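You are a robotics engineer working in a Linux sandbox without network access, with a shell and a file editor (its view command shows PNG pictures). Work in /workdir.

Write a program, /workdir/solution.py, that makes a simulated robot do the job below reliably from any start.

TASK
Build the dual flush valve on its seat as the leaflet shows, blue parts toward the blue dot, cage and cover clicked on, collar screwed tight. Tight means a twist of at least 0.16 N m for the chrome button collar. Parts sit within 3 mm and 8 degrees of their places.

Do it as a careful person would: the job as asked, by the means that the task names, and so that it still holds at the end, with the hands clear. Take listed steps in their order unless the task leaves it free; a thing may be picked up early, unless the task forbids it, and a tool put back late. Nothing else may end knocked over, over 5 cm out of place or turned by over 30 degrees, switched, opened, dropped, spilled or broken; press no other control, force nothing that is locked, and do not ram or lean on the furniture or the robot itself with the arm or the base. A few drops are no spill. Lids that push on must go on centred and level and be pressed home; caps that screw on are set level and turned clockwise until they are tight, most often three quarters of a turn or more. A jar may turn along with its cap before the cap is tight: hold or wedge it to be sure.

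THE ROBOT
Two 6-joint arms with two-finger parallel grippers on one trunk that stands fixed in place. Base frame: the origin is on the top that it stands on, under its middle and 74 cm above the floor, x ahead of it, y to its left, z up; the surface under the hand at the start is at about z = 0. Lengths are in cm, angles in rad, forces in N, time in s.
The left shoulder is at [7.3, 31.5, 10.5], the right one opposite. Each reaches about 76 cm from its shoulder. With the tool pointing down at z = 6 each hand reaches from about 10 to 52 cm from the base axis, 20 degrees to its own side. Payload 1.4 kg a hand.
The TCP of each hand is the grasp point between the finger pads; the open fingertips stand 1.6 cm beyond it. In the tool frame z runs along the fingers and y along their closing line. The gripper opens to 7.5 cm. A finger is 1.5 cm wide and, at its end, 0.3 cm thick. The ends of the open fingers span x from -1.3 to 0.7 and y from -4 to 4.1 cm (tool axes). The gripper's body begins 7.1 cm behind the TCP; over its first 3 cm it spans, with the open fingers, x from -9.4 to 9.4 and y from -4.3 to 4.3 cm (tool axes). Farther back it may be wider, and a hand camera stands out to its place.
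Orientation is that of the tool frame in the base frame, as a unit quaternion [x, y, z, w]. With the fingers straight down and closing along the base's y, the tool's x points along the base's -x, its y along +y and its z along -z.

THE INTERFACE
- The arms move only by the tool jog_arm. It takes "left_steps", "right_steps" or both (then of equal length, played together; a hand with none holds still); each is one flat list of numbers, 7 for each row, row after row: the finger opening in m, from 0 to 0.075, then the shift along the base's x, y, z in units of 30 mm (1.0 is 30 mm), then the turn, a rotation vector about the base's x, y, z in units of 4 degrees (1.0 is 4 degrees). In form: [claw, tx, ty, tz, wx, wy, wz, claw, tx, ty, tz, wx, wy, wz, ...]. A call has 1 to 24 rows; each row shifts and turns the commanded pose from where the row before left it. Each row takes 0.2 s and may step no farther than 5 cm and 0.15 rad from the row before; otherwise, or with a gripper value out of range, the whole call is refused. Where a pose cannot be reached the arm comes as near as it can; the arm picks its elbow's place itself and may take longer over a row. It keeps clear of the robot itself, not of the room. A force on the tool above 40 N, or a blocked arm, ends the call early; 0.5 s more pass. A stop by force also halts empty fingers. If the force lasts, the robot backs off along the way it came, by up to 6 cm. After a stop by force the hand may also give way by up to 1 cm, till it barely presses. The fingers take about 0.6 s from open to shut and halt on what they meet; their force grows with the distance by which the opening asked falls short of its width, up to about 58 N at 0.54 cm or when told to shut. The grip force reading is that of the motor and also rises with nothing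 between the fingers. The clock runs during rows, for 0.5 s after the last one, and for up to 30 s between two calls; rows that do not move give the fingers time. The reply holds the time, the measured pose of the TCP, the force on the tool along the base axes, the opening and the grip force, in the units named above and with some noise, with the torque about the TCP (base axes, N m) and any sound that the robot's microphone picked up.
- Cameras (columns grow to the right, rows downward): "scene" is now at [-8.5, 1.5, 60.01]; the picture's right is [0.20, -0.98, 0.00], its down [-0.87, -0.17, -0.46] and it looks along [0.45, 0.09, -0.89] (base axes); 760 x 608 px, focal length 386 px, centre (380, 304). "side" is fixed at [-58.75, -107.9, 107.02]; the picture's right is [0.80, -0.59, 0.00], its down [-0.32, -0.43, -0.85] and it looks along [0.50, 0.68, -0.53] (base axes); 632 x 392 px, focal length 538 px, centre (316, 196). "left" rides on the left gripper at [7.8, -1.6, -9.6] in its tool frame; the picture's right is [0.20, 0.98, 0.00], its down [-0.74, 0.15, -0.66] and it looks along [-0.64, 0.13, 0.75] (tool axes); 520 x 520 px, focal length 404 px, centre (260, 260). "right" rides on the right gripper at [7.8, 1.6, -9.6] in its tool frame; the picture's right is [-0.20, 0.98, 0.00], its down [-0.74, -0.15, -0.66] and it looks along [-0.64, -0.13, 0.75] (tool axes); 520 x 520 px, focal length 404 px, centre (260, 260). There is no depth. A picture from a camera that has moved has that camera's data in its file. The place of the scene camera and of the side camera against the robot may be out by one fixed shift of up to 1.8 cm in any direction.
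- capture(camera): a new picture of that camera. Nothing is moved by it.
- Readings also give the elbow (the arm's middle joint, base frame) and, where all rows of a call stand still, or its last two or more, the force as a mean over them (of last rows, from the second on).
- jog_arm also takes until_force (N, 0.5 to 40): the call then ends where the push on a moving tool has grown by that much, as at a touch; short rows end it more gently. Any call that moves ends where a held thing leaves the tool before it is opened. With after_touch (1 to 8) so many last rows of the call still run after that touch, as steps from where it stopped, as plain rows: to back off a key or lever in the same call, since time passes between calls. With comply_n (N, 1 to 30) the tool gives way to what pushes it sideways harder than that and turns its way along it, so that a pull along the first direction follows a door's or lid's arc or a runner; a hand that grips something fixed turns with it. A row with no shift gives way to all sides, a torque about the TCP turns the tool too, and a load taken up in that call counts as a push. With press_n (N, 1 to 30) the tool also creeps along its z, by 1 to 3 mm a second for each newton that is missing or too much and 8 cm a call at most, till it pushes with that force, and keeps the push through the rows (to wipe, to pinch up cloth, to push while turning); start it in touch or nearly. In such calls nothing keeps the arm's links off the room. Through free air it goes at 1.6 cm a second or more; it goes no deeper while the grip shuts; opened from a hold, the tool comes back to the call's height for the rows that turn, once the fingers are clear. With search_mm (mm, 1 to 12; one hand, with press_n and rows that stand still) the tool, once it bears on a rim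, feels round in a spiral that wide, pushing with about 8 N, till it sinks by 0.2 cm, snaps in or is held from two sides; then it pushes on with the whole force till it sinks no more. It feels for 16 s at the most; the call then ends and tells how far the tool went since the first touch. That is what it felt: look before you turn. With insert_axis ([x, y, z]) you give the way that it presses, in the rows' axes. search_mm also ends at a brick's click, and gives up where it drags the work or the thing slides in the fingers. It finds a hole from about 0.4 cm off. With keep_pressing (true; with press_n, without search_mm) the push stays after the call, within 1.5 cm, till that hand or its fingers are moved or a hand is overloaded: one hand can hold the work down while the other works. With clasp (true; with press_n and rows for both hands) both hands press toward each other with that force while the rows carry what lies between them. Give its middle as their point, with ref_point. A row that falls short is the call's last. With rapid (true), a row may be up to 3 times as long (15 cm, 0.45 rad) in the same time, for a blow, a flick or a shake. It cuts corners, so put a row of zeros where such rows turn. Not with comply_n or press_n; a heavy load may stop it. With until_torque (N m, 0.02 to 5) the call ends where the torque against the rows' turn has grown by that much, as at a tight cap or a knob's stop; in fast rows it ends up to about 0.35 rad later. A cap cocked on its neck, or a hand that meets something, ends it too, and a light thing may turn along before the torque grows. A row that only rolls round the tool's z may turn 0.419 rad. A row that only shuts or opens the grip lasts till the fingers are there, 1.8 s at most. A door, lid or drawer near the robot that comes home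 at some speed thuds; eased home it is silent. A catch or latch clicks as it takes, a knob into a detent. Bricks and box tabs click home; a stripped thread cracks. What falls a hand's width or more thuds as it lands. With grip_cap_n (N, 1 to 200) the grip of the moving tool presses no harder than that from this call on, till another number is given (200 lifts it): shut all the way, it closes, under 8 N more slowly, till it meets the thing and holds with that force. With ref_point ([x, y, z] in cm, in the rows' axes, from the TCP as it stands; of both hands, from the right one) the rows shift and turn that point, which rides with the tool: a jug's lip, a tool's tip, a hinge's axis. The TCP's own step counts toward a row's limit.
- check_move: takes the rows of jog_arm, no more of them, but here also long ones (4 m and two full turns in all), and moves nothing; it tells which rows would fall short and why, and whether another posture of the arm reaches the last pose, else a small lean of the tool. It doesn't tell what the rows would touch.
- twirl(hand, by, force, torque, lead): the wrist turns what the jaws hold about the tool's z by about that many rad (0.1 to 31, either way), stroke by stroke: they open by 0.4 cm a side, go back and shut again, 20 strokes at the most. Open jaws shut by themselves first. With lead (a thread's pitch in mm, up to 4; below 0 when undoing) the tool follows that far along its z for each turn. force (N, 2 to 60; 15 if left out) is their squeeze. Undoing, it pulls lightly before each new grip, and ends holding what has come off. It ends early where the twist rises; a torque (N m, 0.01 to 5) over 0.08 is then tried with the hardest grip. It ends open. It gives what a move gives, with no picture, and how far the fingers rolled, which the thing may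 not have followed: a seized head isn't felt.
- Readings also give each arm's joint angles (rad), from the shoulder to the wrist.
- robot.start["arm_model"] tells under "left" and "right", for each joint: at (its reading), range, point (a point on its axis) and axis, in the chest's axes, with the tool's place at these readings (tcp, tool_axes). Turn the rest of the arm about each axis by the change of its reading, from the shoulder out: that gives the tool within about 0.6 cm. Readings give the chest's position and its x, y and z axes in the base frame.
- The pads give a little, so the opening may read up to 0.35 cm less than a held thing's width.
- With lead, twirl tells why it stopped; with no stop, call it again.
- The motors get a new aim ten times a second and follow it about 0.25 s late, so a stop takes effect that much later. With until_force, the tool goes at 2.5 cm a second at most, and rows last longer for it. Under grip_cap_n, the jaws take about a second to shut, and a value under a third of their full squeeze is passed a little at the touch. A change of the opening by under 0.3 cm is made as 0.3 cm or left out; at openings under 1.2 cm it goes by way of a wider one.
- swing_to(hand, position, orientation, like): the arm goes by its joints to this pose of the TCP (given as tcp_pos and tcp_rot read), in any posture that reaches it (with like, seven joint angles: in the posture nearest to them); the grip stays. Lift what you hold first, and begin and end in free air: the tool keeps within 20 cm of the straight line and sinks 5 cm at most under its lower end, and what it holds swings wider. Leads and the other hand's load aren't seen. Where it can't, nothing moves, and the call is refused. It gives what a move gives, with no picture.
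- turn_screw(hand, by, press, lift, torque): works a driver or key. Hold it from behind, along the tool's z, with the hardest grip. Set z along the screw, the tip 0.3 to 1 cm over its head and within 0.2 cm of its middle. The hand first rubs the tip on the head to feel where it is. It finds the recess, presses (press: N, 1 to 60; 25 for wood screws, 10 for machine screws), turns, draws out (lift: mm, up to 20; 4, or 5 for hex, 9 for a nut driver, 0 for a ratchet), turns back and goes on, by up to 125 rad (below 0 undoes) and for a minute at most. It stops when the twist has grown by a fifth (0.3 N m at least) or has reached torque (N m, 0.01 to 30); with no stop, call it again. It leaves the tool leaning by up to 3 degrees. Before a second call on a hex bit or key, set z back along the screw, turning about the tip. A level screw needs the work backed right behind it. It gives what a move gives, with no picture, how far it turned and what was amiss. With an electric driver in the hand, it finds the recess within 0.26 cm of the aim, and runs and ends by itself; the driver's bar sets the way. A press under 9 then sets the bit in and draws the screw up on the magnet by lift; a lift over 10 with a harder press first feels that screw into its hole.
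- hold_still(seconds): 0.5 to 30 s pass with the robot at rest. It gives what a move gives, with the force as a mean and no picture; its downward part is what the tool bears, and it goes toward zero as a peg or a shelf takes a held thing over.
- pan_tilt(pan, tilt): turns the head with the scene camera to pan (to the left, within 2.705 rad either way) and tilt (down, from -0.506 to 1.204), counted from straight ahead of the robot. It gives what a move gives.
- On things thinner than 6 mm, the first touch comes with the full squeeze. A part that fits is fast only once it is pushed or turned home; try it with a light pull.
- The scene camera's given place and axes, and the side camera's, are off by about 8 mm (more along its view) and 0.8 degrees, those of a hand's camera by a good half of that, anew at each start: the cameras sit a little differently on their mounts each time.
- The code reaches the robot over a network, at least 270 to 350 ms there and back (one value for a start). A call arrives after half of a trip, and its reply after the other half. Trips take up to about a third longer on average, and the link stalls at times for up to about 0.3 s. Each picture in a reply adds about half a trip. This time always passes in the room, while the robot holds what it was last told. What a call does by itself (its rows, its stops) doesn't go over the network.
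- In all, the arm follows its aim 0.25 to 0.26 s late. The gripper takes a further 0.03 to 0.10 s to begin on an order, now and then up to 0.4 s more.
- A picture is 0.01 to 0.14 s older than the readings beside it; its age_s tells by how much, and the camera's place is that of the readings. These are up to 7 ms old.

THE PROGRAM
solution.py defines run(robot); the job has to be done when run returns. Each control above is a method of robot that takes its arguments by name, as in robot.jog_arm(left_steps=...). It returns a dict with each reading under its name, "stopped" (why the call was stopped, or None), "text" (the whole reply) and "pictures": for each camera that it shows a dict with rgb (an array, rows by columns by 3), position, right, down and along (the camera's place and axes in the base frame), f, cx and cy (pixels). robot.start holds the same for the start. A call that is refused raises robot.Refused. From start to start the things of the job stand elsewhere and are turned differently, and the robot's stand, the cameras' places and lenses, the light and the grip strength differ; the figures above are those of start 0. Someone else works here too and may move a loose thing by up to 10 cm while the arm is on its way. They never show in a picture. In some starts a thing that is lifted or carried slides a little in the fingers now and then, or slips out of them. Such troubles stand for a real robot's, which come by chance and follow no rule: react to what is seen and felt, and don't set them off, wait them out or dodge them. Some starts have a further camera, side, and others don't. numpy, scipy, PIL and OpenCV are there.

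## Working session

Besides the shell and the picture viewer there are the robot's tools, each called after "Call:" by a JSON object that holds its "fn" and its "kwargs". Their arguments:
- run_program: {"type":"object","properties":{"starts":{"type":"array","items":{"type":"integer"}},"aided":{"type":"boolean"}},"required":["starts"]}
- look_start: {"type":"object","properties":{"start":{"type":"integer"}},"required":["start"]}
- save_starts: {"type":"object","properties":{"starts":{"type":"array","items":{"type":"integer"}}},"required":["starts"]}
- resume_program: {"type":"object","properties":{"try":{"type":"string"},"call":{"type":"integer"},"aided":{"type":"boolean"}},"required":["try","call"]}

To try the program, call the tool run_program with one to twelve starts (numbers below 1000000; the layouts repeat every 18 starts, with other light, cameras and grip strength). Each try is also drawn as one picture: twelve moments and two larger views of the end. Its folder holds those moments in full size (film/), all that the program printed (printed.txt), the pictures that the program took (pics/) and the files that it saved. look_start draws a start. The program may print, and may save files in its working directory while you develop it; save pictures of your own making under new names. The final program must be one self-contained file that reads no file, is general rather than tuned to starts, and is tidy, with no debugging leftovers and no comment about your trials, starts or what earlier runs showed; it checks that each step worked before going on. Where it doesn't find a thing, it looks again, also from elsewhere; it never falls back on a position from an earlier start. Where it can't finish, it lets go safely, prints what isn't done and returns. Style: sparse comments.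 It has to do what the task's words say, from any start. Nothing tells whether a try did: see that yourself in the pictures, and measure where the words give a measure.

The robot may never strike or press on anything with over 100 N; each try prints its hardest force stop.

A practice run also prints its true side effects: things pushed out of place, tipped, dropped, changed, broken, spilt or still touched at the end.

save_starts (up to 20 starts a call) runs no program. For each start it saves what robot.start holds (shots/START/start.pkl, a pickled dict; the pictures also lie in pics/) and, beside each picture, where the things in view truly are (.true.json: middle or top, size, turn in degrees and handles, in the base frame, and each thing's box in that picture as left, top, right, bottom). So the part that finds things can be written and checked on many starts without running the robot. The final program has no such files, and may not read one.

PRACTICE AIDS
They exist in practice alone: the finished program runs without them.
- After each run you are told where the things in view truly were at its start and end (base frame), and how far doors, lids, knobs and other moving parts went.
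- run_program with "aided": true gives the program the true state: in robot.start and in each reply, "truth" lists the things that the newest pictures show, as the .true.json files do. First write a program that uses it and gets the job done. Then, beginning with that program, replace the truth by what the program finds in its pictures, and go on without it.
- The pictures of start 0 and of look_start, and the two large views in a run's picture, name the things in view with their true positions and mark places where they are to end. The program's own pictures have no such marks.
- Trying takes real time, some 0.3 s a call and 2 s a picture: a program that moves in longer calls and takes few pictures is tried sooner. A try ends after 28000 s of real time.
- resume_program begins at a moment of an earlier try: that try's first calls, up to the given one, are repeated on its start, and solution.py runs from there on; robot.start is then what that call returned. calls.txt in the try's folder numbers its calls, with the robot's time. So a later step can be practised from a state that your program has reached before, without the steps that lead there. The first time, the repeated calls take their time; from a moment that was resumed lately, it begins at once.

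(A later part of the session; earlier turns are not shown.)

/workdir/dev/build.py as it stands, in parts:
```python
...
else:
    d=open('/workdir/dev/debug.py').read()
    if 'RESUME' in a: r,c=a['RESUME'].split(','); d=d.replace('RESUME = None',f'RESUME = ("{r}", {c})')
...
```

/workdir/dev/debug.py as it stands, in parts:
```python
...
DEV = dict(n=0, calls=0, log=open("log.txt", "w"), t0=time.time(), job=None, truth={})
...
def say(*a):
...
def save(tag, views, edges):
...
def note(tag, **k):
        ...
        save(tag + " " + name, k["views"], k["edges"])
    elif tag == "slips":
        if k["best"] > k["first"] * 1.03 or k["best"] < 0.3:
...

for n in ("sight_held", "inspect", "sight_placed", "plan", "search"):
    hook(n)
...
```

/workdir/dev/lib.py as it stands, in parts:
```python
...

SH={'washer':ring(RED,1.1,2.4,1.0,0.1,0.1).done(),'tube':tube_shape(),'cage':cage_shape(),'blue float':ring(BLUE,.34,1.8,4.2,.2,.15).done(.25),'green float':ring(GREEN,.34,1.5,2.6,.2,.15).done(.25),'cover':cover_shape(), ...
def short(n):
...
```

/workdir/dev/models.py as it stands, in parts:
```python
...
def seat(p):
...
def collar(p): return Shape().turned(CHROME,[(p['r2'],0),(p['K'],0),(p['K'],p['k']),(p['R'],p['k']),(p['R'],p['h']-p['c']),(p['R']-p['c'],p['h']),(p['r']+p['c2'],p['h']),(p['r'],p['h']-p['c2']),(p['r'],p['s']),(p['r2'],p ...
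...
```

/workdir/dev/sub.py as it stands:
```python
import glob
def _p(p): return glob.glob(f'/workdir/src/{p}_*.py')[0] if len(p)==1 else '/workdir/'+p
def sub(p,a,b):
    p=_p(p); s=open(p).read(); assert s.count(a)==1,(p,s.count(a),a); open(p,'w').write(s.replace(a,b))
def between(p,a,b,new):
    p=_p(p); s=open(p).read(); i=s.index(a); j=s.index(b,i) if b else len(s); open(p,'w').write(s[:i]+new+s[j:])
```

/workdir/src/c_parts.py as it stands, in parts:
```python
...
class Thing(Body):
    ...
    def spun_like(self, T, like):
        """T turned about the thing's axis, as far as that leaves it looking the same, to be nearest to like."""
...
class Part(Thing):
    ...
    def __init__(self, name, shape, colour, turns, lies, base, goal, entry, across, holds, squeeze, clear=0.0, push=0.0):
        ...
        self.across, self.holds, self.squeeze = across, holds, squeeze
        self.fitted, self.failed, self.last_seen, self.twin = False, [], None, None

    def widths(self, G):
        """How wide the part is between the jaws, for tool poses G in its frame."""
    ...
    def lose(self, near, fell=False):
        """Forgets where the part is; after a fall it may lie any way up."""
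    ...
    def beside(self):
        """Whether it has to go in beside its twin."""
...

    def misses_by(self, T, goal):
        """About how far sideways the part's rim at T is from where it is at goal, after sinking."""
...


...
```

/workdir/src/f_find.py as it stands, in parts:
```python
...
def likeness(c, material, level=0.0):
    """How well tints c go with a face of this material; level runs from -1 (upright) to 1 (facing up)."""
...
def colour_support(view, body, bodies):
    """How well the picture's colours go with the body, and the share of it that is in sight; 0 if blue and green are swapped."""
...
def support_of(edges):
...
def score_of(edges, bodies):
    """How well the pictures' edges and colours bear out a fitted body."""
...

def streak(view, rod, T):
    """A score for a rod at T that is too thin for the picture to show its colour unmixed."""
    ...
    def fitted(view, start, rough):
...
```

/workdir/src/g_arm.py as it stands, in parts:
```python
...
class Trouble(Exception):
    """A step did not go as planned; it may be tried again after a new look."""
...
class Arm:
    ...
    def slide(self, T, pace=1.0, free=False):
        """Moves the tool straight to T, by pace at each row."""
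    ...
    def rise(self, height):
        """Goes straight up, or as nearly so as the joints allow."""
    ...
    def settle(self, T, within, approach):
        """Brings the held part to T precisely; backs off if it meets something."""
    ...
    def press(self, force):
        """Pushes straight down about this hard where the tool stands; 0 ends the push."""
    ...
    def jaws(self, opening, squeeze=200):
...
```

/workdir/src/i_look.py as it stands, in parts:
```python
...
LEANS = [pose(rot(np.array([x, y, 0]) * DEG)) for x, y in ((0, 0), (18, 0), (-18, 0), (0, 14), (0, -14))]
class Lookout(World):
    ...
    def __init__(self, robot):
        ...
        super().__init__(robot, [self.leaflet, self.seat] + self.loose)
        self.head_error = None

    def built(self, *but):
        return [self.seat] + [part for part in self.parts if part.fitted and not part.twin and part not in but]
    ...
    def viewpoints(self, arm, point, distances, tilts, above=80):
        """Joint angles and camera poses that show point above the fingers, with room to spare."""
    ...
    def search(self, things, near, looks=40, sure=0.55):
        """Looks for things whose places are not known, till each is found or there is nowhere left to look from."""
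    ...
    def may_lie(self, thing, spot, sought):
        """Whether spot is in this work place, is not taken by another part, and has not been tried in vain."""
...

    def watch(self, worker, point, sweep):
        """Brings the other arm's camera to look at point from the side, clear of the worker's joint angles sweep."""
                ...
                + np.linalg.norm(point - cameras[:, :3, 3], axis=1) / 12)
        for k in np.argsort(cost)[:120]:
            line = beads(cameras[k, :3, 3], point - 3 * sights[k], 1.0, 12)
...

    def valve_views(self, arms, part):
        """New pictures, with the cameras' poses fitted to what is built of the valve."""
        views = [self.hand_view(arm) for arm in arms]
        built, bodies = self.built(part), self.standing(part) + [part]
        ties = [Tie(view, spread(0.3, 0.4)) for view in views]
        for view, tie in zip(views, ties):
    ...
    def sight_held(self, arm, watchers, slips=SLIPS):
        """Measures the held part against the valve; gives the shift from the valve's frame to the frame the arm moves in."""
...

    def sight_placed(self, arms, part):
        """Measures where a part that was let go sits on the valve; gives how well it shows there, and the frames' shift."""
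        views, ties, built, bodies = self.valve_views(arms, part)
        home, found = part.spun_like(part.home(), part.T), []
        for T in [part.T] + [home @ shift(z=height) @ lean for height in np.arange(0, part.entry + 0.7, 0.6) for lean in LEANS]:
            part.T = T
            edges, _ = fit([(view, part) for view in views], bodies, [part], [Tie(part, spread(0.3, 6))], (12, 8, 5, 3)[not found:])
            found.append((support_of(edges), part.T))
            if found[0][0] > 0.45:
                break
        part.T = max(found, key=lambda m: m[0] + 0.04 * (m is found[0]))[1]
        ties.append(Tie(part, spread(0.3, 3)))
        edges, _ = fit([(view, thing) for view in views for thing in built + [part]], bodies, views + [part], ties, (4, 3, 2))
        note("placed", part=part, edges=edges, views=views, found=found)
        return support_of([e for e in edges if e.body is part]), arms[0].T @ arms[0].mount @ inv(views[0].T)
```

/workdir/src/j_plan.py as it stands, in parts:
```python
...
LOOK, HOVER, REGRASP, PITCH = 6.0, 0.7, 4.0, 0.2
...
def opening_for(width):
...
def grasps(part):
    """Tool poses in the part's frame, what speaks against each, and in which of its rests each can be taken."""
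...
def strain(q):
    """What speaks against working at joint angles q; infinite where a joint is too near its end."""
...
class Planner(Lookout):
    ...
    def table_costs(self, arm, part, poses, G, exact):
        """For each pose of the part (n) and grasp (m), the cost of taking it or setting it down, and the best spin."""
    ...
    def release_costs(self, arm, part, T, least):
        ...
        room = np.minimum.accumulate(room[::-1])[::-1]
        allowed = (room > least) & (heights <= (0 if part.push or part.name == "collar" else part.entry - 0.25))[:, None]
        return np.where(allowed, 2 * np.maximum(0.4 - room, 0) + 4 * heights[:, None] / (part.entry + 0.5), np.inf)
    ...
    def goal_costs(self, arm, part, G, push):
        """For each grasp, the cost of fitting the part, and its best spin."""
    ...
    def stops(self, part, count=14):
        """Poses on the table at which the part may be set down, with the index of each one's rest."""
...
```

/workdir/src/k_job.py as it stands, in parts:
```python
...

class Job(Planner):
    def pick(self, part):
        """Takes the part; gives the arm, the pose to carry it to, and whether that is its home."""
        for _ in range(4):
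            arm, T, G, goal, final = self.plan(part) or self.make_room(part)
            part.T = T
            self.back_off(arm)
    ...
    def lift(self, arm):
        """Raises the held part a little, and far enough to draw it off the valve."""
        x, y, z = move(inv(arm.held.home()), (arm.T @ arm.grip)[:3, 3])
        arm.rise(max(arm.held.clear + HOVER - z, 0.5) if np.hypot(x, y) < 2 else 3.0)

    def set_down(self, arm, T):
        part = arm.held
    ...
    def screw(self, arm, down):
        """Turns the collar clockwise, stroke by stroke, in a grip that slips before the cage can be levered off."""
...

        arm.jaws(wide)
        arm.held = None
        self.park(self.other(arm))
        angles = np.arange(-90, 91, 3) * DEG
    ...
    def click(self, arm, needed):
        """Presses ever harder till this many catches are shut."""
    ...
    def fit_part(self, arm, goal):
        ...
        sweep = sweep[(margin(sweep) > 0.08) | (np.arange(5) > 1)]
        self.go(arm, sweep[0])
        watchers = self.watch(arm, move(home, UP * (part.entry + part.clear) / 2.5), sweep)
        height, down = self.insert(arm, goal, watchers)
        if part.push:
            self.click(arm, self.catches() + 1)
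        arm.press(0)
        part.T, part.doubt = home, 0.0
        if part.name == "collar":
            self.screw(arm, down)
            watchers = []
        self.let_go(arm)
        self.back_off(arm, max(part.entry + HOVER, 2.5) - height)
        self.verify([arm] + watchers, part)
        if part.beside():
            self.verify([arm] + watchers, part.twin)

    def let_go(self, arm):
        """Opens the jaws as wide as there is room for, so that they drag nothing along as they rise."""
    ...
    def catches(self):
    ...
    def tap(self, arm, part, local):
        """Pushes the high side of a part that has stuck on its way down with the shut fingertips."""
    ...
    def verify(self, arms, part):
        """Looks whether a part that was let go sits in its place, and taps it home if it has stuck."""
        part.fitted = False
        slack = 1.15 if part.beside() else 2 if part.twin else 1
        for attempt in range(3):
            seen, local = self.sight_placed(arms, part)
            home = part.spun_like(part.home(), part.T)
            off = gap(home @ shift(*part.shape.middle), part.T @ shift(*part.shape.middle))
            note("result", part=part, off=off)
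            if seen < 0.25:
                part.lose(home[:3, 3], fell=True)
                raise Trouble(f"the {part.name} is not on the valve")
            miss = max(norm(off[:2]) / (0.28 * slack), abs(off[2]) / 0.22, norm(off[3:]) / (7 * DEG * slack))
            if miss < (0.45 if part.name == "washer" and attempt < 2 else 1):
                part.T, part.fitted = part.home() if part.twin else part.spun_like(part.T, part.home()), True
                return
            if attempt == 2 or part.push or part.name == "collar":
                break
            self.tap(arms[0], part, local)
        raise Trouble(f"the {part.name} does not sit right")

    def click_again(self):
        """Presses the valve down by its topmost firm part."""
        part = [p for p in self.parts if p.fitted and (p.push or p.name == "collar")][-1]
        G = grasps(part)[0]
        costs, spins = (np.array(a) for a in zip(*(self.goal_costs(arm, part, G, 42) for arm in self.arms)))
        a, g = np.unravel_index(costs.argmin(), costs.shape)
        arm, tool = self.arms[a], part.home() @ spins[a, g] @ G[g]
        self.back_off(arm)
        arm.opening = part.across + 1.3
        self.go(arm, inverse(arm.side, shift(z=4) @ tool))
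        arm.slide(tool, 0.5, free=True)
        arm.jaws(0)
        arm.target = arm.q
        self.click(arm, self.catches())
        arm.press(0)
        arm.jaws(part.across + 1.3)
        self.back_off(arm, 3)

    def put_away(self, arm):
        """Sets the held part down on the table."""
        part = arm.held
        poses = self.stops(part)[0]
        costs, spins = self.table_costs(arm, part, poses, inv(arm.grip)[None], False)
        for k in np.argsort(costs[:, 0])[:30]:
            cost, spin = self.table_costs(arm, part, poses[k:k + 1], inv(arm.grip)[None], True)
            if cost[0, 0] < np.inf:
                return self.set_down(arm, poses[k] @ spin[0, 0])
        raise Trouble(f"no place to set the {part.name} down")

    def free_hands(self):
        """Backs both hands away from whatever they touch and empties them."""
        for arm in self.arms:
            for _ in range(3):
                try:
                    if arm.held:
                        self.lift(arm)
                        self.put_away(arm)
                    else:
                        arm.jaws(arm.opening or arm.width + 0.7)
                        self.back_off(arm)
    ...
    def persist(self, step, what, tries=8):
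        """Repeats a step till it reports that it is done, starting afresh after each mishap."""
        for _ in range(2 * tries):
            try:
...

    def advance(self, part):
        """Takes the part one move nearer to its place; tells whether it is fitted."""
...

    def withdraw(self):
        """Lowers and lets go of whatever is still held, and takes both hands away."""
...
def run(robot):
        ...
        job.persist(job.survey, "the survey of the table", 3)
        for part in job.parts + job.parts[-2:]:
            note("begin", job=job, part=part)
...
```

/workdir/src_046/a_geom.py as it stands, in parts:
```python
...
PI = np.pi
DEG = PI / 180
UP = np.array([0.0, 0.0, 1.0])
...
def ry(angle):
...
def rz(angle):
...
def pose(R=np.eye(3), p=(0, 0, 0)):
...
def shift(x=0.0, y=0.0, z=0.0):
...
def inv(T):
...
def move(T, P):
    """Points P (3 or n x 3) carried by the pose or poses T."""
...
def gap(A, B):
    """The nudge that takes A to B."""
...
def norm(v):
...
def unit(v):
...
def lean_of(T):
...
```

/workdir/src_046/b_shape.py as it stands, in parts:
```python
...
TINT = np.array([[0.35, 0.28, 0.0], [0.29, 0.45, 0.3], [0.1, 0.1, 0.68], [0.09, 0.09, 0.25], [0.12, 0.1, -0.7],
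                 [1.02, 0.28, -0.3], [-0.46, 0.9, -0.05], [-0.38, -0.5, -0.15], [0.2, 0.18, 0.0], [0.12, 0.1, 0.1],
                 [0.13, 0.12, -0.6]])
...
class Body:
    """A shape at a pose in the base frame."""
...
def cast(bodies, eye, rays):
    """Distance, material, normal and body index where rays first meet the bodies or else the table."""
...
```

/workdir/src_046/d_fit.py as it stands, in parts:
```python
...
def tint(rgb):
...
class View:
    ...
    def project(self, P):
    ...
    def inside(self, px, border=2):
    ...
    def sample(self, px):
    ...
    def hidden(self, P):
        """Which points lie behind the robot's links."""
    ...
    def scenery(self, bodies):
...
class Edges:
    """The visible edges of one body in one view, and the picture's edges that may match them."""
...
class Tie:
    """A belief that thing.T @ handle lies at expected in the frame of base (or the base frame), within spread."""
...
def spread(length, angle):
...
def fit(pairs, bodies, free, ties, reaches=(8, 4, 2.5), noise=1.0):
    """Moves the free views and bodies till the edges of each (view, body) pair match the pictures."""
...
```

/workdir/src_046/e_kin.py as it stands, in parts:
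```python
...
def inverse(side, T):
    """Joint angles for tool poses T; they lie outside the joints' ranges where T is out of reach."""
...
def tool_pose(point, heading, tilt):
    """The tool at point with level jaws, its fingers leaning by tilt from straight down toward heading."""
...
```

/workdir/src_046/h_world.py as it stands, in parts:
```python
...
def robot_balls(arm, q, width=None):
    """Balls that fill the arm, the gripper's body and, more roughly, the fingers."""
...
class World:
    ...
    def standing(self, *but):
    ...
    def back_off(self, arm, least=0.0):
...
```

```bash
cd /workdir/dev && cat lib.py | head -20; (timeout 500 python3 t19.py 0 1 2 3 4 5 6 7 8 > /tmp/a.txt 2>&1 &  timeout 500 python3 t19.py 9 10 11 12 13 14 15 16 17 > /tmp/b.txt 2>&1; wait); cat /tmp/a.txt /tmp/b.txt | grep -c TROUBLE; cat /tmp/a.txt /tmp/b.txt | grep -o "c[a-z]*:[lr] [0-9.]*+[0-9.]* t[-0-9]*\( via.\)\?" | grep "^cage\|^cver" | sort | awk '{printf "%s; ", $0}' | cut -c1-1500
```

```text
import pickle,glob,json,time,sys,os
os.environ['OPENBLAS_NUM_THREADS']='1'
for f in sorted(glob.glob('/workdir/src/*.py')): exec(compile(open(f).read(),f,'exec'))
exec(open('/workdir/dev/models.py').read())
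from mont import mont
np.set_printoptions(precision=2,suppress=True,linewidth=170)
def draw(view,found,scale=2,box=None,col=None):
    pts=np.vstack([e.view.project(move(e.body.T,e.local)) for e in found if e.view is view]+[np.zeros((0,2))])
    if box is None:
        lo=np.maximum(pts.min(0)-15,0).astype(int); hi=np.minimum(pts.max(0)+15,view.size).astype(int)
    else: lo,hi=np.array(box[:2]),np.array(box[2:])
    im=cv2.resize(view.rgb[lo[1]:hi[1],lo[0]:hi[0],::-1],None,fx=scale,fy=scale,interpolation=cv2.INTER_CUBIC)
    for e in found:
        if e.view is not view or not len(e.local): continue
        px=e.view.project(move(e.body.T,e.local))
        ok=(e.score*np.exp(-0.5*(e.misses()/1.0)**2)).max(1)>0.25 if hasattr(e,'score') else np.ones(len(px),bool)
        for p,o in zip(px,ok):
            q=((p-lo+0.5)*scale-0.5)*16; cv2.circle(im,(int(q[0]),int(q[1])),20,(255,0,255) if o else (0,255,255),-1,cv2.LINE_AA,4)
    return im
def aim(v,b,bodies,reach=45,step=1.5):
0
cage:l 0.2+0.3 t20; cage:l 0.2+0.6 t20; cage:l 0.3+0.5 t20; cage:l 0.3+0.5 t25; cage:l 0.3+0.8 t20; cage:l 0.3+11.6 t-85 via2; cage:l 0.4+0.4 t20; cage:l 0.4+0.5 t25; cage:l 0.4+0.5 t25; cage:l 0.6+0.5 t20; cage:l 0.8+6.8 t-55 via1; cage:l 0.9+6.8 t-55 via1; cage:l 1.0+6.8 t-55 via1; cage:l 1.2+6.0 t-45 via1; cage:l 1.2+6.2 t-45 via1; cage:l 1.2+6.4 t-45 via1; cage:l 1.2+6.4 t-45 via1; cage:l 1.2+6.4 t-45 via1; cage:l 1.5+6.5 t-45 via1; cage:r 0.0+11.5 t95 via2; cage:r 0.0+12.3 t95 via2; cage:r 0.1+11.4 t105 via2; cage:r 0.1+12.0 t105 via2; cage:r 0.2+0.3 t20; cage:r 0.2+0.4 t20; cage:r 0.2+12.1 t115 via2; cage:r 0.3+0.6 t20; cage:r 0.3+11.7 t-95 via2; cage:r 0.4+0.5 t25; cage:r 0.4+0.5 t25; cage:r 0.4+0.7 t25; cage:r 0.5+0.5 t25; cage:r 0.6+0.3 t20; cage:r 0.6+0.4 t20; cage:r 1.0+6.9 t-55 via1; cage:r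 1.1+6.8 t-55 via1; cage:r 1.2+6.4 t-45 via1; cage:r 1.2+6.9 t55 via1; cage:r 1.3+6.3 t-45 via1; cage:r 1.5+11.7 t-85 via2; cage:r 1.7+6.9 t55 via1; cage:r 2.1+6.0 t-45 via1; cage:r 3.7+7.0 t-55 via1; cage:r 3.9+7.0 t-55 via1; cver:l 0.5+0.1 t15; cver:l 0.5+0.2 t15; cver:l 0.6+0.2 t15; cver:l 0.6+0.2 t15; cver:l 0.6+0.2 t15; cver:l 0.6+0.2 t20; cver:l 0.6+0.2 t20; cver:l 0.6+0.2 t20; cver:l 0.6+0.3 t15; cver:l 0.6+0.3 t15; cver:l 0.6+0.5 t20; cver:l 0.7+0.2 t15; cver:l 0.7+0.2 t20; cver:l 0.7+0.6 t25; cver:l 0.7+0.6 t25; cver:l 0.7+0.6 t25; cver:r 0.5+0.3 t15; cver:r 0.6+0.1 t15; 
```

```bash
cd /workdir/dev && cat > e5.py <<'EOF'
from sub import *
sub('f','''def streak(view, rod, T):''','''def tilts(step):
    """Turns that point the z axis in all directions, about step apart."""
    leans = np.linspace(0, PI, int(PI / step) + 1)
    return np.array([rz(heading) @ ry(lean) @ rz(-heading) for lean in leans
                     for heading in np.linspace(0, 2 * PI, int(2 * PI * np.sin(lean) / step) + 1, endpoint=False)])


@lru_cache(maxsize=None)
def skin(shape):
    """Points spread over the outside of a shape, from its middle, with their normals and materials."""
    random, found = np.random.default_rng(0), []
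    for eye in 40 * tilts(40 * DEG)[:, :, 2]:
        rays = unit(random.uniform(-shape.radius, shape.radius, (400, 3)) - eye)
        dist, material, normal, owner = cast([Body(shape, shift(*-shape.middle))], eye, rays)
        found.append(np.c_[eye + rays * dist[:, None], normal, material][owner == 0])
    found = random.permutation(np.vstack(found))[:240]
    return found[:, :3], found[:, 3:6], found[:, 6].astype(int)


class Oddness:
    """For each material, how much better it would explain the colours of a picture than the known bodies do."""

    def __init__(self, view, bodies):
        px = np.stack(np.meshgrid(*(np.arange(1, n, 2) for n in view.size)), -1)
        eye, rays = view.T[:3, 3], view.rays(px.reshape(-1, 2))
        dist, material, _, _ = cast(view.scenery(bodies), eye, rays)
        dist[view.hidden(eye + rays * np.minimum(dist, 45)[:, None])] = 0
        c, material = tint(view.sample(px)) - view.bias, material.reshape(px.shape[:2])
        like = np.log(0.15 + np.array([np.max([likeness(c, m, level) for level in (-2, -1, 0, 1)], 0) for m in range(len(TINT))]))
        known = np.max([like[m] - 9 + 9 * cv2.dilate(np.uint8(material == m), np.ones((3, 3))) for m in np.unique(material)], 0)
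        self.view, self.gains, self.depth = view, like - known, dist.reshape(material.shape)

    def at(self, P, materials):
        px = self.view.project(P)
        column, row = np.moveaxis(np.clip(px // 2, 0, np.array(self.depth.shape[::-1]) - 1).astype(int), -1, 0)
        shown = self.view.inside(px) & (np.linalg.norm(P - self.view.T[:3, 3], axis=-1) < self.depth[row, column] + 0.4)
        return self.gains[materials, row, column] * shown


def stray_poses(views, thing, bodies, centre):
    """Poses around centre, at any height and any way up, in which the thing would explain odd colours."""
    maps, (points, normals, materials), radius = [Oddness(view, bodies) for view in views], skin(thing.shape), thing.shape.radius
    spots = centre + np.stack(np.meshgrid(*[np.arange(-13, 13.1, 0.8)] * 2, np.arange(0.3, 19, 0.8)), -1).reshape(-1, 3)
    cloud = points[:40] * np.linspace(0.1, 0.8, 40)[:, None]
    odd = sum(np.sqrt(np.maximum(m.at(spots[:, None] + cloud, materials[:40]), 0).mean(1)) for m in maps)
    spins = rz(np.arange(0, 2 * PI / thing.turns, 24 * DEG)) if thing.turns else np.eye(3)[None]
    turns = (tilts((29 if thing.turns else 15) * DEG)[:, None] @ spins).reshape(-1, 3, 3)
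    around = np.stack(np.meshgrid(*[np.arange(-2, 3) * max(0.15 * radius, 0.35)] * 3), -1).reshape(-1, 3)
    poses = []
    for _ in range(3):
        spot, found = spots[odd.argmax()], []
        odd[np.linalg.norm(spots - spot, axis=1) < max(0.5 * radius, 1.6)] = 0
        for R in turns:
            P, total = spot + points @ R.T, 0.0
            for m in maps:
                facing = normals @ R.T @ unit(m.view.T[:3, 3] - spot)
                k = facing > 0.15
                total = total + m.at(P[k] + around[:, None], materials[k]) @ facing[k]
            total[P[:, 2].min() + around[:, 2] < -0.6] = -np.inf
            found.append((total.max(), pose(R, spot + around[total.argmax()]) @ shift(*-thing.shape.middle)))
        poses += sorted(found, key=lambda m: -m[0])[:8]
    return [T for _, T in sorted(poses, key=lambda m: -m[0])[:14]]


def streak(view, rod, T):''')

sub('i','''        self.head_error = None

''','''        self.head_error, self.sights = None, []

''')
between('i','    def watch(self','        for k in np.argsort(cost)[:120]','''    def watch(self, worker, point, sweep, unlike=()):
        """Brings the other arm's camera to look at point from the side, clear of the worker's joint angles sweep."""
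        arm = self.other(worker)
        q, cameras = self.viewpoints(arm, point, (22, 25, 28, 32, 37), (5, 15, 25, 35), above=50)
        taken = robot_balls(worker, sweep).reshape(-1, 4)
        sights = unit(point - cameras[:, :3, 3])
        own = unit(point - (worker.T @ worker.mount)[:3, 3])
        cost = (3 * (sights @ own) ** 2 + 4 * (sights[:, 2] + 0.45) ** 2 + 0.3 * np.abs(q - arm.target).max(1)
                + np.linalg.norm(point - cameras[:, :3, 3], axis=1) / 12)
        cost += sum(1.5 * np.exp(10 * (sights @ sight - 1)) for sight in unlike)
''')
sub('i','''    def valve_views(self''','''    def surround(self, point):
        """Brings both hands' cameras to look at point, from other sides than before; gives the arms that got there."""
        for arm in self.arms:
            self.park(arm)
        arms = [arm for worker in self.arms for arm in self.watch(worker, point, worker.q[None], self.sights[-6:])]
        if not arms:
            raise Trouble("no hand gets a view of the valve")
        self.sights += [unit(point - (arm.T @ arm.mount)[:3, 3]) for arm in arms]
        return arms

    def valve_views(self''')
sub('i','''        built, bodies = self.built(part), self.standing(part) + [part]
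''','''        built, bodies = self.built(part), self.standing(part) + [part] * (part.T is not None)
''')
between('i','    def sight_placed',None,'''    def sight_placed(self, arms, part):
        """Measures where a part that was let go sits on the valve; gives how well it shows there, and the frames' shift."""
        views, ties, built, bodies = self.valve_views(arms, part)
        home, found = part.spun_like(part.home(), part.T), []
        for T in [part.T] + [home @ shift(z=height) @ lean for height in np.arange(0, part.entry + 0.7, 0.6) for lean in LEANS]:
            part.T = T
            edges, _ = fit([(view, part) for view in views], bodies, [part], [Tie(part, spread(0.3, 6))], (12, 8, 5, 3)[not found:])
            found.append((support_of(edges), part.T))
            if found[0][0] > 0.45:
                break
        part.T = max(found, key=lambda m: m[0] + 0.04 * (m is found[0]))[1]
        ties.append(Tie(part, spread(0.3, 3)))
        edges, _ = fit([(view, thing) for view in views for thing in built + [part]], bodies, views + [part], ties, (4, 3, 2))
        note("placed", part=part, edges=edges, views=views, found=found)
        return support_of([e for e in edges if e.body is part]), arms[0].T @ arms[0].mount @ inv(views[0].T)

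    def sight_stray(self, arms, part):
        """Looks for a part anywhere on or beside the valve; gives its likeliest pose, after its score."""
        starts = [part.home() @ shift(z=height) for height in np.arange(0, part.clear + 0.7, 0.8)] + [part.T] * (part.T is not None)
        views, _, _, _ = self.valve_views(arms, part)
        bodies, found = self.standing(part), []
        for T in starts + stray_poses(views, part, bodies, self.seat.T[:3, 3]):
            body = Body(part.shape, T)
            tie = Tie(body, spread(0.7, 12), handle=shift(*part.shape.middle))
            edges, _ = fit([(view, body) for view in views], bodies + [body], [body], [tie], (14, 9, 5, 3, 2))
            in_sight = sum(colour_support(view, body, bodies)[1] for view in views)
            if self.may_lie(part, body.middle(), [part]):
                found.append((score_of(edges, bodies) * min(in_sight / 0.4, 1), body.T))
        note("stray", part=part, found=found, views=views, bodies=bodies)
        return max(found, key=lambda m: m[0], default=(0.0, None))
''')

sub('c','''    def misses_by(self''','''    def over_home(self, T):
        """Whether at T it is on its way into its place."""
        return norm(move(inv(self.home()), T[:3, 3])[:2]) < 2

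    def off_home(self):
        """How far it is from its place, where 1 is as far as will do."""
        slack = 1.15 if self.beside() else 2 if self.twin else 1
        middle = shift(*self.shape.middle)
        off = gap(self.spun_like(self.home(), self.T) @ middle, self.T @ middle)
        note("result", part=self, off=off)
        return max(norm(off[:2]) / (0.28 * slack), abs(off[2]) / 0.22, norm(off[3:]) / (7 * DEG * slack))

    def accept(self):
        """Counts it as fitted."""
        self.T, self.doubt, self.fitted = self.home() if self.twin else self.spun_like(self.T, self.home()), 0.0, True

    def misses_by(self''')
sub('c','''        self.fitted, self.failed, self.last_seen, self.twin = False, [], None, None
''','''        self.fitted, self.failed, self.last_seen, self.twin = False, [], None, None
        self.firm = bool(push) or name == "collar"
''')
sub('j','''(0 if part.push or part.name == "collar" else''','''(0 if part.firm else''')

sub('k','''class Job(Planner):
''','''class Job(Planner):
    """upset: the valve needs a look after a mishap at it. threaded: the collar must not be lifted any more."""

    upset = threaded = False

''')
between('k','        x, y, z = move(inv(arm.held.home())','    def set_down','''        part, T = arm.held, arm.T @ arm.grip
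        arm.rise(max(part.home()[2, 3] + part.clear + HOVER - T[2, 3], 0.5) if part.over_home(T) else 3.0)

''')
sub('k','''        arm.jaws(wide)
        arm.held = None
''','''        arm.jaws(wide)
        arm.held, self.threaded = None, True
''')
sub('k','''        self.go(arm, sweep[0])
''','''        self.upset = True
        self.go(arm, sweep[0])
''')
sub('k','''        if part.push:
            self.click(arm, self.catches() + 1)
        arm.press(0)
        part.T, part.doubt = home, 0.0
''','''        part.T, part.doubt = home, 0.0
        if part.push:
            arm.held = None
            self.click(arm, self.catches() + 1)
        arm.press(0)
''')
sub('k','''            self.verify([arm] + watchers, part.twin)
''','''            self.verify([arm] + watchers, part.twin)
        self.upset = False
''')
between('k','        part.fitted = False\n        slack','    def put_away','''        part.fitted = False
        for attempt in range(3):
            seen, local = self.sight_placed(arms, part)
            if part.push and self.robot.clicks > self.catches() and (seen < 0.25 or part.off_home() > 1):
                part.T = part.spun_like(part.home(), part.T)
            elif seen < 0.25:
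                part.lose(part.home()[:3, 3], fell=True)
                raise Trouble(f"the {part.name} is not on the valve")
            if part.off_home() < (0.45 if part.name == "washer" and attempt < 2 else 1):
                return part.accept()
            if attempt == 2 or part.firm:
                break
            self.tap(arms[0], part, local)
        raise Trouble(f"the {part.name} does not sit right")

    def review(self, part):
        """After a mishap at the valve: looks whether the part lies on it, and whether the unfastened parts are still in place."""
        arms = self.surround(move(self.seat.T, UP * max(0.6 * part.home()[2, 3], 3)))
        if part.T is None or part.over_home(part.T):
            score, T = self.sight_stray(arms, part)
            if score > 0.36:
                part.T, part.doubt = T, 0.1
                if part.off_home() < 0.8 and part.name != "collar":
                    part.accept()
            elif part.T is not None:
                part.lose(part.middle(), fell=True)
        if part.T is not None and part.over_home(part.T) and part.firm:
            return
        for other in [p for p in self.parts if p.fitted and p is not part][::-1]:
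            if other.firm:
                break
            if not any(p.fitted and p.base is other for p in self.parts):
                other.fitted = False
                if self.sight_placed(arms, other)[0] < 0.25:
                    other.lose(other.home()[:3, 3], fell=True)
                    return self.review(other)
                if other.off_home() < 1.3:
                    other.accept()

    def take_hold(self, part):
        """Shuts a hand on a part that is on the valve; gives the arm."""
        G = grasps(part)[0]
        costs, spins = (np.array(a) for a in zip(*(self.goal_costs(arm, part, G, 42 * bool(part.push)) for arm in self.arms)))
        a, g = np.unravel_index(costs.argmin(), costs.shape)
        arm, tool = self.arms[a], part.home() @ spins[a, g] @ G[g]
        self.back_off(arm)
        arm.span, arm.opening = part.across, part.across + 1.3
        self.go(arm, inverse(arm.side, shift(z=4) @ tool))
        view = self.valve_views([arm], part)[0][0]
        tool = arm.T @ arm.mount @ inv(view.T) @ tool
        arm.slide(tool, 0.5, free=True)
        arm.jaws(0, part.squeeze)
        arm.target, arm.grip = arm.q, inv(G[g])
        return arm

    def click_again(self):
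        """Presses the valve down by its topmost firm part."""
        arm = self.take_hold([p for p in self.parts if p.fitted and p.firm][-1])
        self.click(arm, self.catches())
        arm.press(0)
        self.let_go(arm)
        self.back_off(arm, 3)

    def tighten_again(self, collar):
        collar.T = collar.home()
        arm = self.take_hold(collar)
        arm.held = collar
        self.screw(arm, -UP)
        self.let_go(arm)
        self.back_off(arm, 2.5)
        self.verify([arm], collar)

''')
between('k','    def put_away','    def free_hands','''    def put_away(self, arm):
        """Sets the held part down on the table: at rest if the grip allows it, else as low as it will go."""
        part = arm.held
        poses = self.stops(part)[0]
        costs, spins = self.table_costs(arm, part, poses, inv(arm.grip)[None], False)
        for k in np.argsort(costs[:, 0])[:30]:
            cost, spin = self.table_costs(arm, part, poses[k:k + 1], inv(arm.grip)[None], True)
            if cost[0, 0] < np.inf:
                return self.set_down(arm, poses[k] @ spin[0, 0])
        heading, tilt = (g.ravel() * DEG for g in np.meshgrid(np.arange(0, 360, 20), np.arange(-30, 46, 15)))
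        tools = tool_pose(poses[::len(poses) // 14 + 1, None, :3, 3] * [1, 1, 0], heading, tilt).reshape(-1, 4, 4)
        tools[:, 2, 3] = np.maximum(-move(tools @ arm.grip, part.shape.points)[..., 2].min(1), 2.2)
        q = inverse(arm.side, np.array([tools, shift(z=3) @ tools, tools @ shift(z=-LOOK)]))
        costs = strain(q).max(0) + move(tools @ arm.grip, part.shape.middle)[:, 2]
        costs[self.room(arm, q[0], opening_for(arm.span)) < 0.2] = np.inf
        if costs.min() == np.inf:
            raise Trouble(f"no place to set the {part.name} down")
        self.set_down(arm, tools[costs.argmin()] @ arm.grip)
        part.lose(part.middle(), fell=True)

''')
sub('k','for _ in range(2 * tries):','for _ in range(4 * tries):')
between('k','    def advance(self','    def withdraw','''    def advance(self, last):
        """Takes the first part that is not fitted one step nearer to its place; tells whether all up to last are fitted."""
        due = self.parts[:self.parts.index(last) + 1]
        part = next((p for p in due if not p.fitted), last)
        if any(arm.held for arm in self.arms):
            raise Trouble("a hand is not free")
        if part.fitted:
            pass
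        elif part.name == "collar" and self.threaded:
            self.tighten_again(part)
        elif self.upset:
            self.review(part)
            self.upset = False
        elif part.T is None:
            self.search([part], self.seat.T[:3, 3] if part.last_seen is None else part.last_seen, 6 + 34 * part.sought)
            part.sought = part.T is None
            if part.T is None:
                part.lose(part.last_seen, fell=True)
                self.upset = True
                raise Trouble(f"the {part.name} was not found")
        else:
            arm, goal, final = self.pick(part)
            (self.fit_part if final else self.set_down)(arm, goal)
        for _ in range(2):
            if part.fitted and self.robot.clicks < self.catches():
                self.click_again()
        if part.fitted and part.push and self.robot.clicks < self.catches():
            raise Trouble(f"the {part.name} does not click on")
        return all(p.fitted for p in due)

''')
sub('c','''self.fitted, self.failed, self.last_seen, self.twin = False, [], None, None''','''self.fitted, self.sought, self.failed, self.last_seen, self.twin = False, False, [], None, None''')
sub('k','for part in job.parts + job.parts[-2:]:','for part in job.parts:')
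sub('dev/debug.py','''    elif tag == "slips":''','''    elif tag == "stray":
        found = sorted(k["found"], key=lambda m: -m[0])
        if found:
            b = Body(part.shape, found[0][1])
            edges = [Edges(v, b, k["bodies"] + [b]) for v in k["views"]]
            for e in edges:
                if len(e.local) > 3:
                    e.search(2)
            save("stray " + name, k["views"], edges)
        say(tag, name, [("%.2f" % s, move(T, part.shape.middle).round(1).tolist(), round(lean_of(T) / DEG)) for s, T in found[:3]], "truth", DEV["truth"].get(name + "?"))
    elif tag == "slips":''')
sub('dev/debug.py','for n in ("sight_held", "inspect", "sight_placed", "plan", "search"):','for n in ("sight_held", "inspect", "sight_placed", "plan", "search", "sight_stray", "review"):')
EOF
python3 e5.py && cd .. && python3 dev/build.py && python3 - <<'EOF'
import json,glob
f=sorted(glob.glob('/workdir/shots/3/pics/*scene*.true.json'))[0]
d=json.load(open(f)); d=d if isinstance(d,list) else d.get('things',d)
for t in d[:30]: print(str(t)[:170])
EOF
```

```text
2616 lines
{'name': 'red valve washer', 'centre': [13.4, 19.7, 0.5], 'size': [4.8, 4.8, 1.0], 'yaw': -130.0, 'tilt': 0, 'foot_top_z': [0.0, 1.0], 'box': [247, 386, 276, 415]}
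{'name': 'grey lift tube', 'centre': [25.7, 31.4, 3.9], 'size': [4.2, 4.2, 7.8], 'yaw': 112.0, 'tilt': 0, 'foot_top_z': [0.0, 7.8], 'box': [185, 314, 220, 348]}
{'name': 'blue float', 'centre': [20.4, 1.0, 2.1], 'size': [3.6, 3.6, 4.2], 'yaw': -127.0, 'tilt': 0, 'foot_top_z': [0.0, 4.2], 'box': [360, 342, 380, 370]}
{'name': 'green float', 'centre': [47.5, -8.8, 1.3], 'size': [3.0, 3.0, 2.6], 'yaw': -42.0, 'tilt': 0, 'foot_top_z': [0.0, 2.6], 'box': [405, 236, 419, 253]}
{'name': 'blue push rod', 'centre': [27.3, -29.6, 2.5], 'size': [0.6, 0.6, 3.8], 'yaw': -90.0, 'tilt': 0, 'foot_top_z': [0.6, 4.4], 'box': [527, 311, 535, 320]}
{'name': 'blue dotted button', 'centre': [24.8, 9.3, 1.1], 'size': [2.0, 4.1, 2.2], 'yaw': 151.0, 'tilt': 0, 'foot_top_z': [0.0, 2.2], 'box': [317, 327, 338, 346]}
{'name': 'green push rod', 'centre': [27.3, -33.8, 2.5], 'size': [0.6, 0.6, 3.8], 'yaw': -90.0, 'tilt': 0, 'foot_top_z': [0.6, 4.4], 'box': [549, 311, 557, 320]}
{'name': 'green dotted button', 'centre': [20.8, -15.8, 1.1], 'size': [2.0, 4.1, 2.2], 'yaw': -101.0, 'tilt': 0, 'foot_top_z': [0.0, 2.2], 'box': [455, 340, 469, 366]}
{'name': 'valve cage', 'centre': [42.5, -26.6, 3.1], 'size': [12.0, 7.0, 10.4], 'yaw': -13.0, 'tilt': 95, 'foot_top_z': [-0.8, 7.1], 'box': [469, 227, 523, 279]}
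{'name': 'grey valve cover', 'centre': [41.0, 22.2, 1.2], 'size': [11.6, 5.6, 2.4], 'yaw': -38.0, 'tilt': 0, 'foot_top_z': [0.0, 2.4], 'box': [247, 254, 289, 293]}
{'name': 'chrome button collar', 'centre': [50.4, -42.7, 1.7], 'size': [5.7, 5.7, 3.4], 'yaw': -139.0, 'tilt': 0, 'foot_top_z': [0.0, 3.4], 'box': [544, 221, 576, 245]}
{'name': 'valve leaflet', 'centre': [63.0, -6.9, 13.3], 'size': [42.0, 19.3, 26.5], 'yaw': -90.0, 'tilt': 0, 'foot_top_z': [0.0, 26.5], 'box': [296, 75, 511, 230]}
```

```bash
cd /workdir/dev && cat > x_drop.py <<'EOF'
# practice only: lets go of parts over the valve to exercise the recovery
NAMES = {"washer": "red valve washer", "lift tube": "grey lift tube", "cage": "valve cage", "cover": "grey valve cover", "collar": "chrome button collar",
         "blue button": "blue dotted button", "green button": "green dotted button"}
real_insert, real_note, dropped = Job.insert, note, set()
SHARE = 0.6


def note(tag, **k):
    real_note(tag, **k)
    if tag in ("stray", "inspect") and k["part"].name in dropped:
        t = DEV["truth"].get(NAMES.get(k["part"].name, k["part"].name))
        say("   TRUTH", t and (t["centre"], t["tilt"], t["yaw"]), "seat", DEV["job"].seat.T[:2, 3])
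        DEV.setdefault("truths", {})[DEV["calls"]] = dict(DEV["truth"])
        pickle.dump(DEV["truths"], open("truths.pkl", "wb"))


def drop_insert(self, arm, goal, watchers):
    part = arm.held
    rng = np.random.default_rng([int(abs(self.seat.T[0, 3]) * 1e4), self.parts.index(part)])
    if part.name not in dropped and rng.random() < SHARE:
        dropped.add(part.name)
        r, a = [0, rng.uniform(0.4, 1.5), rng.uniform(1.5, 6)][rng.integers(3)], rng.uniform(0, 2 * PI)
        down = rng.uniform(0, 1.4) * (r < 0.1)
        local = self.sight_held(arm, watchers)
        T = shift(r * np.cos(a), r * np.sin(a), part.clear + HOVER + 1.5 - down) @ part.spun_like(part.base.T @ goal, part.T)
        arm.settle(local @ T, 0.15, 0.6 * UP)
        part.lose((arm.T @ arm.grip @ shift(*part.shape.middle))[:3, 3], fell=True)
        arm.held = None
        arm.jaws(arm.span + 0.5)
        say("DROP", part.name, "r %.1f" % r, "down %.1f" % down)
        raise Trouble(f"the {part.name} was let go for practice")
    return real_insert(self, arm, goal, watchers)


Job.insert = drop_insert
EOF
cd .. && sed -i 's/, "truth", DEV\["truth"\].get(name + "?"))/)/' dev/debug.py && python3 dev/build.py EXTRA=dev/x_drop.py
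```

```text
2652 lines
```

Call:
{"fn": "run_program", "kwargs": {"starts": [1,2,4,6], "aided": true}}

```text
start 1: the program ran to its end; ended at 1754 s after 698 calls; force stops 0; side effects: none; picture: runs/047_start1/film.png
truly, at the start (base frame, cm): red valve washer middle [45.7, 23.4, 0.5], turned -30.0 degrees; grey lift tube middle [42.9, -26.7, 3.9], turned -148.0 degrees; blue float middle [30.4, 11.9, 2.1], turned -68.0 degrees; green float middle [16.8, -14.5, 1.3], turned -180.0 degrees; blue dotted button middle [31.3, 26.8, 1.1], turned 15.0 degrees; green dotted button middle [37.3, -44.9, 1.1], turned 162.0 degrees; valve cage middle [18.5, -47.2, 3.1], turned -4.0 degrees; grey valve cover middle [22.4, -2.0, 1.2], turned -92.0 degrees; chrome button collar middle [27.2, -22.2, 1.7], turned 109.0 degrees; valve leaflet middle [63.3, -16.0, 13.3], turned -92.0 degrees
truly, at the end (base frame, cm): red valve washer middle [33.3, -8.2, 2.9], turned -76.0 degrees; grey lift tube middle [33.3, -8.3, 6.7], turned -157.0 degrees; blue float middle [33.3, -3.1, 7.5], turned -45.0 degrees; green float middle [33.4, -13.2, 6.7], turned 162.0 degrees; blue push rod middle [33.3, -7.2, 14.0], turned -45.0 degrees; blue dotted button middle [31.3, 26.8, 1.1], turned 15.0 degrees; green push rod middle [53.0, -23.9, 0.3], turned 9.0 degrees; green dotted button middle [37.3, -44.9, 1.1], turned 162.0 degrees; valve cage middle [33.3, -8.2, 7.6], turned -90.0 degrees; grey valve cover middle [33.3, -8.2, 12.4], turned -90.0 degrees; chrome button collar middle [27.2, -22.2, 1.7], turned 109.0 degrees
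Trying again: the lift tube was let go for practice
Trying again: the cage was let go for practice
Trying again: the green float was let go for practice
Trying again: the green push rod was let go for practice
Trying again: the green push rod was not found
Trying again: the green push rod was not found
Trying again: the green push rod was not found
Trying again: no grasp brings the green push rod to its place
Trying again: no grasp brings the green push rod to its place
Trying again: the green push rod was not found
Trying again: no grasp brings the green push rod to its place
Stopped: gave up on the green push rod. Not fitted: green push rod, collar, blue button, green button.

start 2: the program ran to its end; ended at 2144 s after 818 calls; force stops 0; side effects: none; picture: runs/047_start2/film.png
truly, at the start (base frame, cm): red valve washer middle [21.7, -11.9, 0.5], turned -60.0 degrees; grey lift tube middle [40.4, 26.6, 3.9], turned 131.0 degrees; blue float middle [34.4, 18.3, 2.1], turned -161.0 degrees; green float middle [47.6, -25.3, 1.3], turned -23.0 degrees; blue dotted button middle [25.2, 11.6, 1.1], turned 111.0 degrees; green push rod middle [27.3, -28.8, 2.5], turned -90.0 degrees; green dotted button middle [47.7, -9.5, 1.1], turned -178.0 degrees; valve cage middle [20.4, -43.2, 3.1], turned 108.0 degrees; grey valve cover middle [44.8, 13.5, 1.2], turned 109.0 degrees; chrome button collar middle [36.2, -19.9, 1.7], turned 6.0 degrees; valve leaflet middle [61.8, -4.5, 13.3], turned -91.0 degrees
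truly, at the end (base frame, cm): red valve washer middle [33.2, -3.2, 2.9], turned -24.0 degrees; grey lift tube middle [33.2, -3.3, 6.7], turned 69.0 degrees; blue float middle [33.3, 1.8, 7.5], turned -147.0 degrees; green float middle [33.4, -8.2, 6.7], turned -95.0 degrees; blue push rod middle [26.6, -3.5, 0.3], turned 169.0 degrees; blue dotted button middle [25.2, 11.6, 1.1], turned 111.0 degrees; green dotted button middle [47.7, -9.5, 1.1], turned -178.0 degrees; valve cage middle [33.3, -3.2, 7.6], turned -90.0 degrees; grey valve cover middle [33.3, -3.2, 12.4], turned 90.0 degrees; chrome button collar middle [36.2, -19.9, 1.7], turned 6.0 degrees
Trying again: the washer was let go for practice
Trying again: no grasp brings the washer to its place
Trying again: the washer was not found
Trying again: no grasp brings the washer to its place
Trying again: the washer was not found
Trying again: no grasp brings the washer to its place
Trying again: the washer was not found
Trying again: the lift tube was let go for practice
Trying again: the left arm stopped short (the lift tube slipped out)
Trying again: the blue float was let go for practice
Trying again: the green float was let go for practice
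Trying again: the blue push rod was let go for practice
Trying again: no grasp brings the blue push rod to its place
Trying again: no grasp brings the blue push rod to its place
Trying again: the blue push rod was not found
Trying again: no grasp brings the blue push rod to its place
Trying again: no grasp brings the blue push rod to its place
Trying again: the blue push rod was not found
Trying again: no grasp brings the blue push rod to its place
Stopped: gave up on the blue push rod. Not fitted: blue push rod, green push rod, collar, blue button, green button.

start 4: the program ran to its end; ended at 2038 s after 742 calls; force stops 0; side effects: none; picture: runs/047_start4/film.png
truly, at the start (base frame, cm): red valve washer middle [39.4, 15.2, 0.5], turned 16.0 degrees; grey lift tube middle [29.4, 29.9, 3.9], turned -75.0 degrees; blue float middle [36.9, 40.2, 2.1], turned 165.0 degrees; green float middle [37.9, -1.2, 1.3], turned -19.0 degrees; blue push rod middle [22.3, -14.6, 2.5], turned -90.0 degrees; blue dotted button middle [12.0, 20.7, 1.1], turned 13.0 degrees; green push rod middle [22.3, -18.8, 2.5], turned -90.0 degrees; green dotted button middle [14.7, -9.5, 1.1], turned 165.0 degrees; valve cage middle [33.3, -11.9, 3.1], turned -107.0 degrees; grey valve cover middle [9.9, 11.2, 1.2], turned -170.0 degrees; chrome button collar middle [28.6, -31.1, 1.7], turned 123.0 degrees; valve leaflet middle [56.7, -2.0, 13.3], turned -87.0 degrees
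truly, at the end (base frame, cm): red valve washer middle [28.2, 6.8, 2.9], turned 59.0 degrees; grey lift tube middle [28.2, 6.8, 6.7], turned -91.0 degrees; blue float middle [28.3, 11.8, 7.5], turned -143.0 degrees; green float middle [28.3, 1.7, 6.7], turned -94.0 degrees; blue push rod middle [28.3, 7.8, 14.0], turned -66.0 degrees; blue dotted button middle [28.3, 7.8, 15.8], turned 87.0 degrees; green push rod middle [28.3, 5.8, 14.0], turned -80.0 degrees; green dotted button middle [28.3, 5.7, 15.8], turned -95.0 degrees; valve cage middle [28.3, 6.8, 7.6], turned -90.0 degrees; grey valve cover middle [28.3, 6.8, 12.4], turned -90.0 degrees; chrome button collar middle [28.3, 6.8, 13.8], turned -160.0 degrees
Trying again: the washer was let go for practice
Trying again: the lift tube was let go for practice
Trying again: the blue float was let go for practice
Trying again: the cover was let go for practice
Trying again: the blue button was let go for practice
Trying again: the jaws did not close on the blue button
The valve is built.

start 6: the program ran to its end; ended at 572 s after 218 calls; force stops 0; side effects: none; picture: runs/047_start6/film.png
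truly, at the start (base frame, cm): red valve washer middle [29.0, 48.7, 0.5], turned 17.0 degrees; grey lift tube middle [16.5, 39.5, 3.9], turned 96.0 degrees; blue float middle [16.4, 18.9, 2.1], turned -40.0 degrees; green float middle [15.0, 13.1, 1.3], turned 179.0 degrees; blue push rod middle [27.3, 0.4, 2.5], turned -90.0 degrees; blue dotted button middle [27.1, 42.1, 1.1], turned -93.0 degrees; green push rod middle [27.3, -3.8, 2.5], turned -90.0 degrees; green dotted button middle [10.8, 2.0, 1.1], turned 45.0 degrees; valve cage middle [15.8, -9.4, 3.1], turned 9.0 degrees; grey valve cover middle [48.0, 48.5, 1.2], turned -54.0 degrees; chrome button collar middle [41.8, -0.8, 1.7], turned 97.0 degrees
truly, at the end (base frame, cm): red valve washer middle [33.3, 21.8, 2.9], turned -43.0 degrees; grey lift tube middle [26.3, 25.2, 2.2], turned 91.0 degrees; blue float middle [16.4, 18.9, 2.1], turned -40.0 degrees; green float middle [15.0, 13.1, 1.3], turned 179.0 degrees; blue push rod middle [27.3, 0.4, 2.5], turned -90.0 degrees; blue dotted button middle [27.1, 42.1, 1.1], turned -93.0 degrees; green push rod middle [27.3, -3.8, 2.5], turned -90.0 degrees; green dotted button middle [10.8, 2.0, 1.1], turned 45.0 degrees; valve cage middle [15.8, -9.4, 3.1], turned 9.0 degrees; grey valve cover middle [48.0, 48.5, 1.2], turned -54.0 degrees; chrome button collar middle [41.8, -0.8, 1.7], turned 97.0 degrees; grey nozzle strip middle [24.8, -85.9, 0.8], turned -90.0 degrees
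Trying again: the lift tube was let go for practice
Trying again: no grasp brings the lift tube to its place
Trying again: no grasp brings the lift tube to its place
Trying again: no grasp brings the lift tube to its place
Trying again: no grasp brings the lift tube to its place
Trying again: no grasp brings the lift tube to its place
Trying again: no grasp brings the lift tube to its place
Trying again: no grasp brings the lift tube to its place
Stopped: gave up on the lift tube. Not fitted: lift tube, cage, blue float, green float, cover, blue push rod, green push rod, collar, blue button, green button.
```

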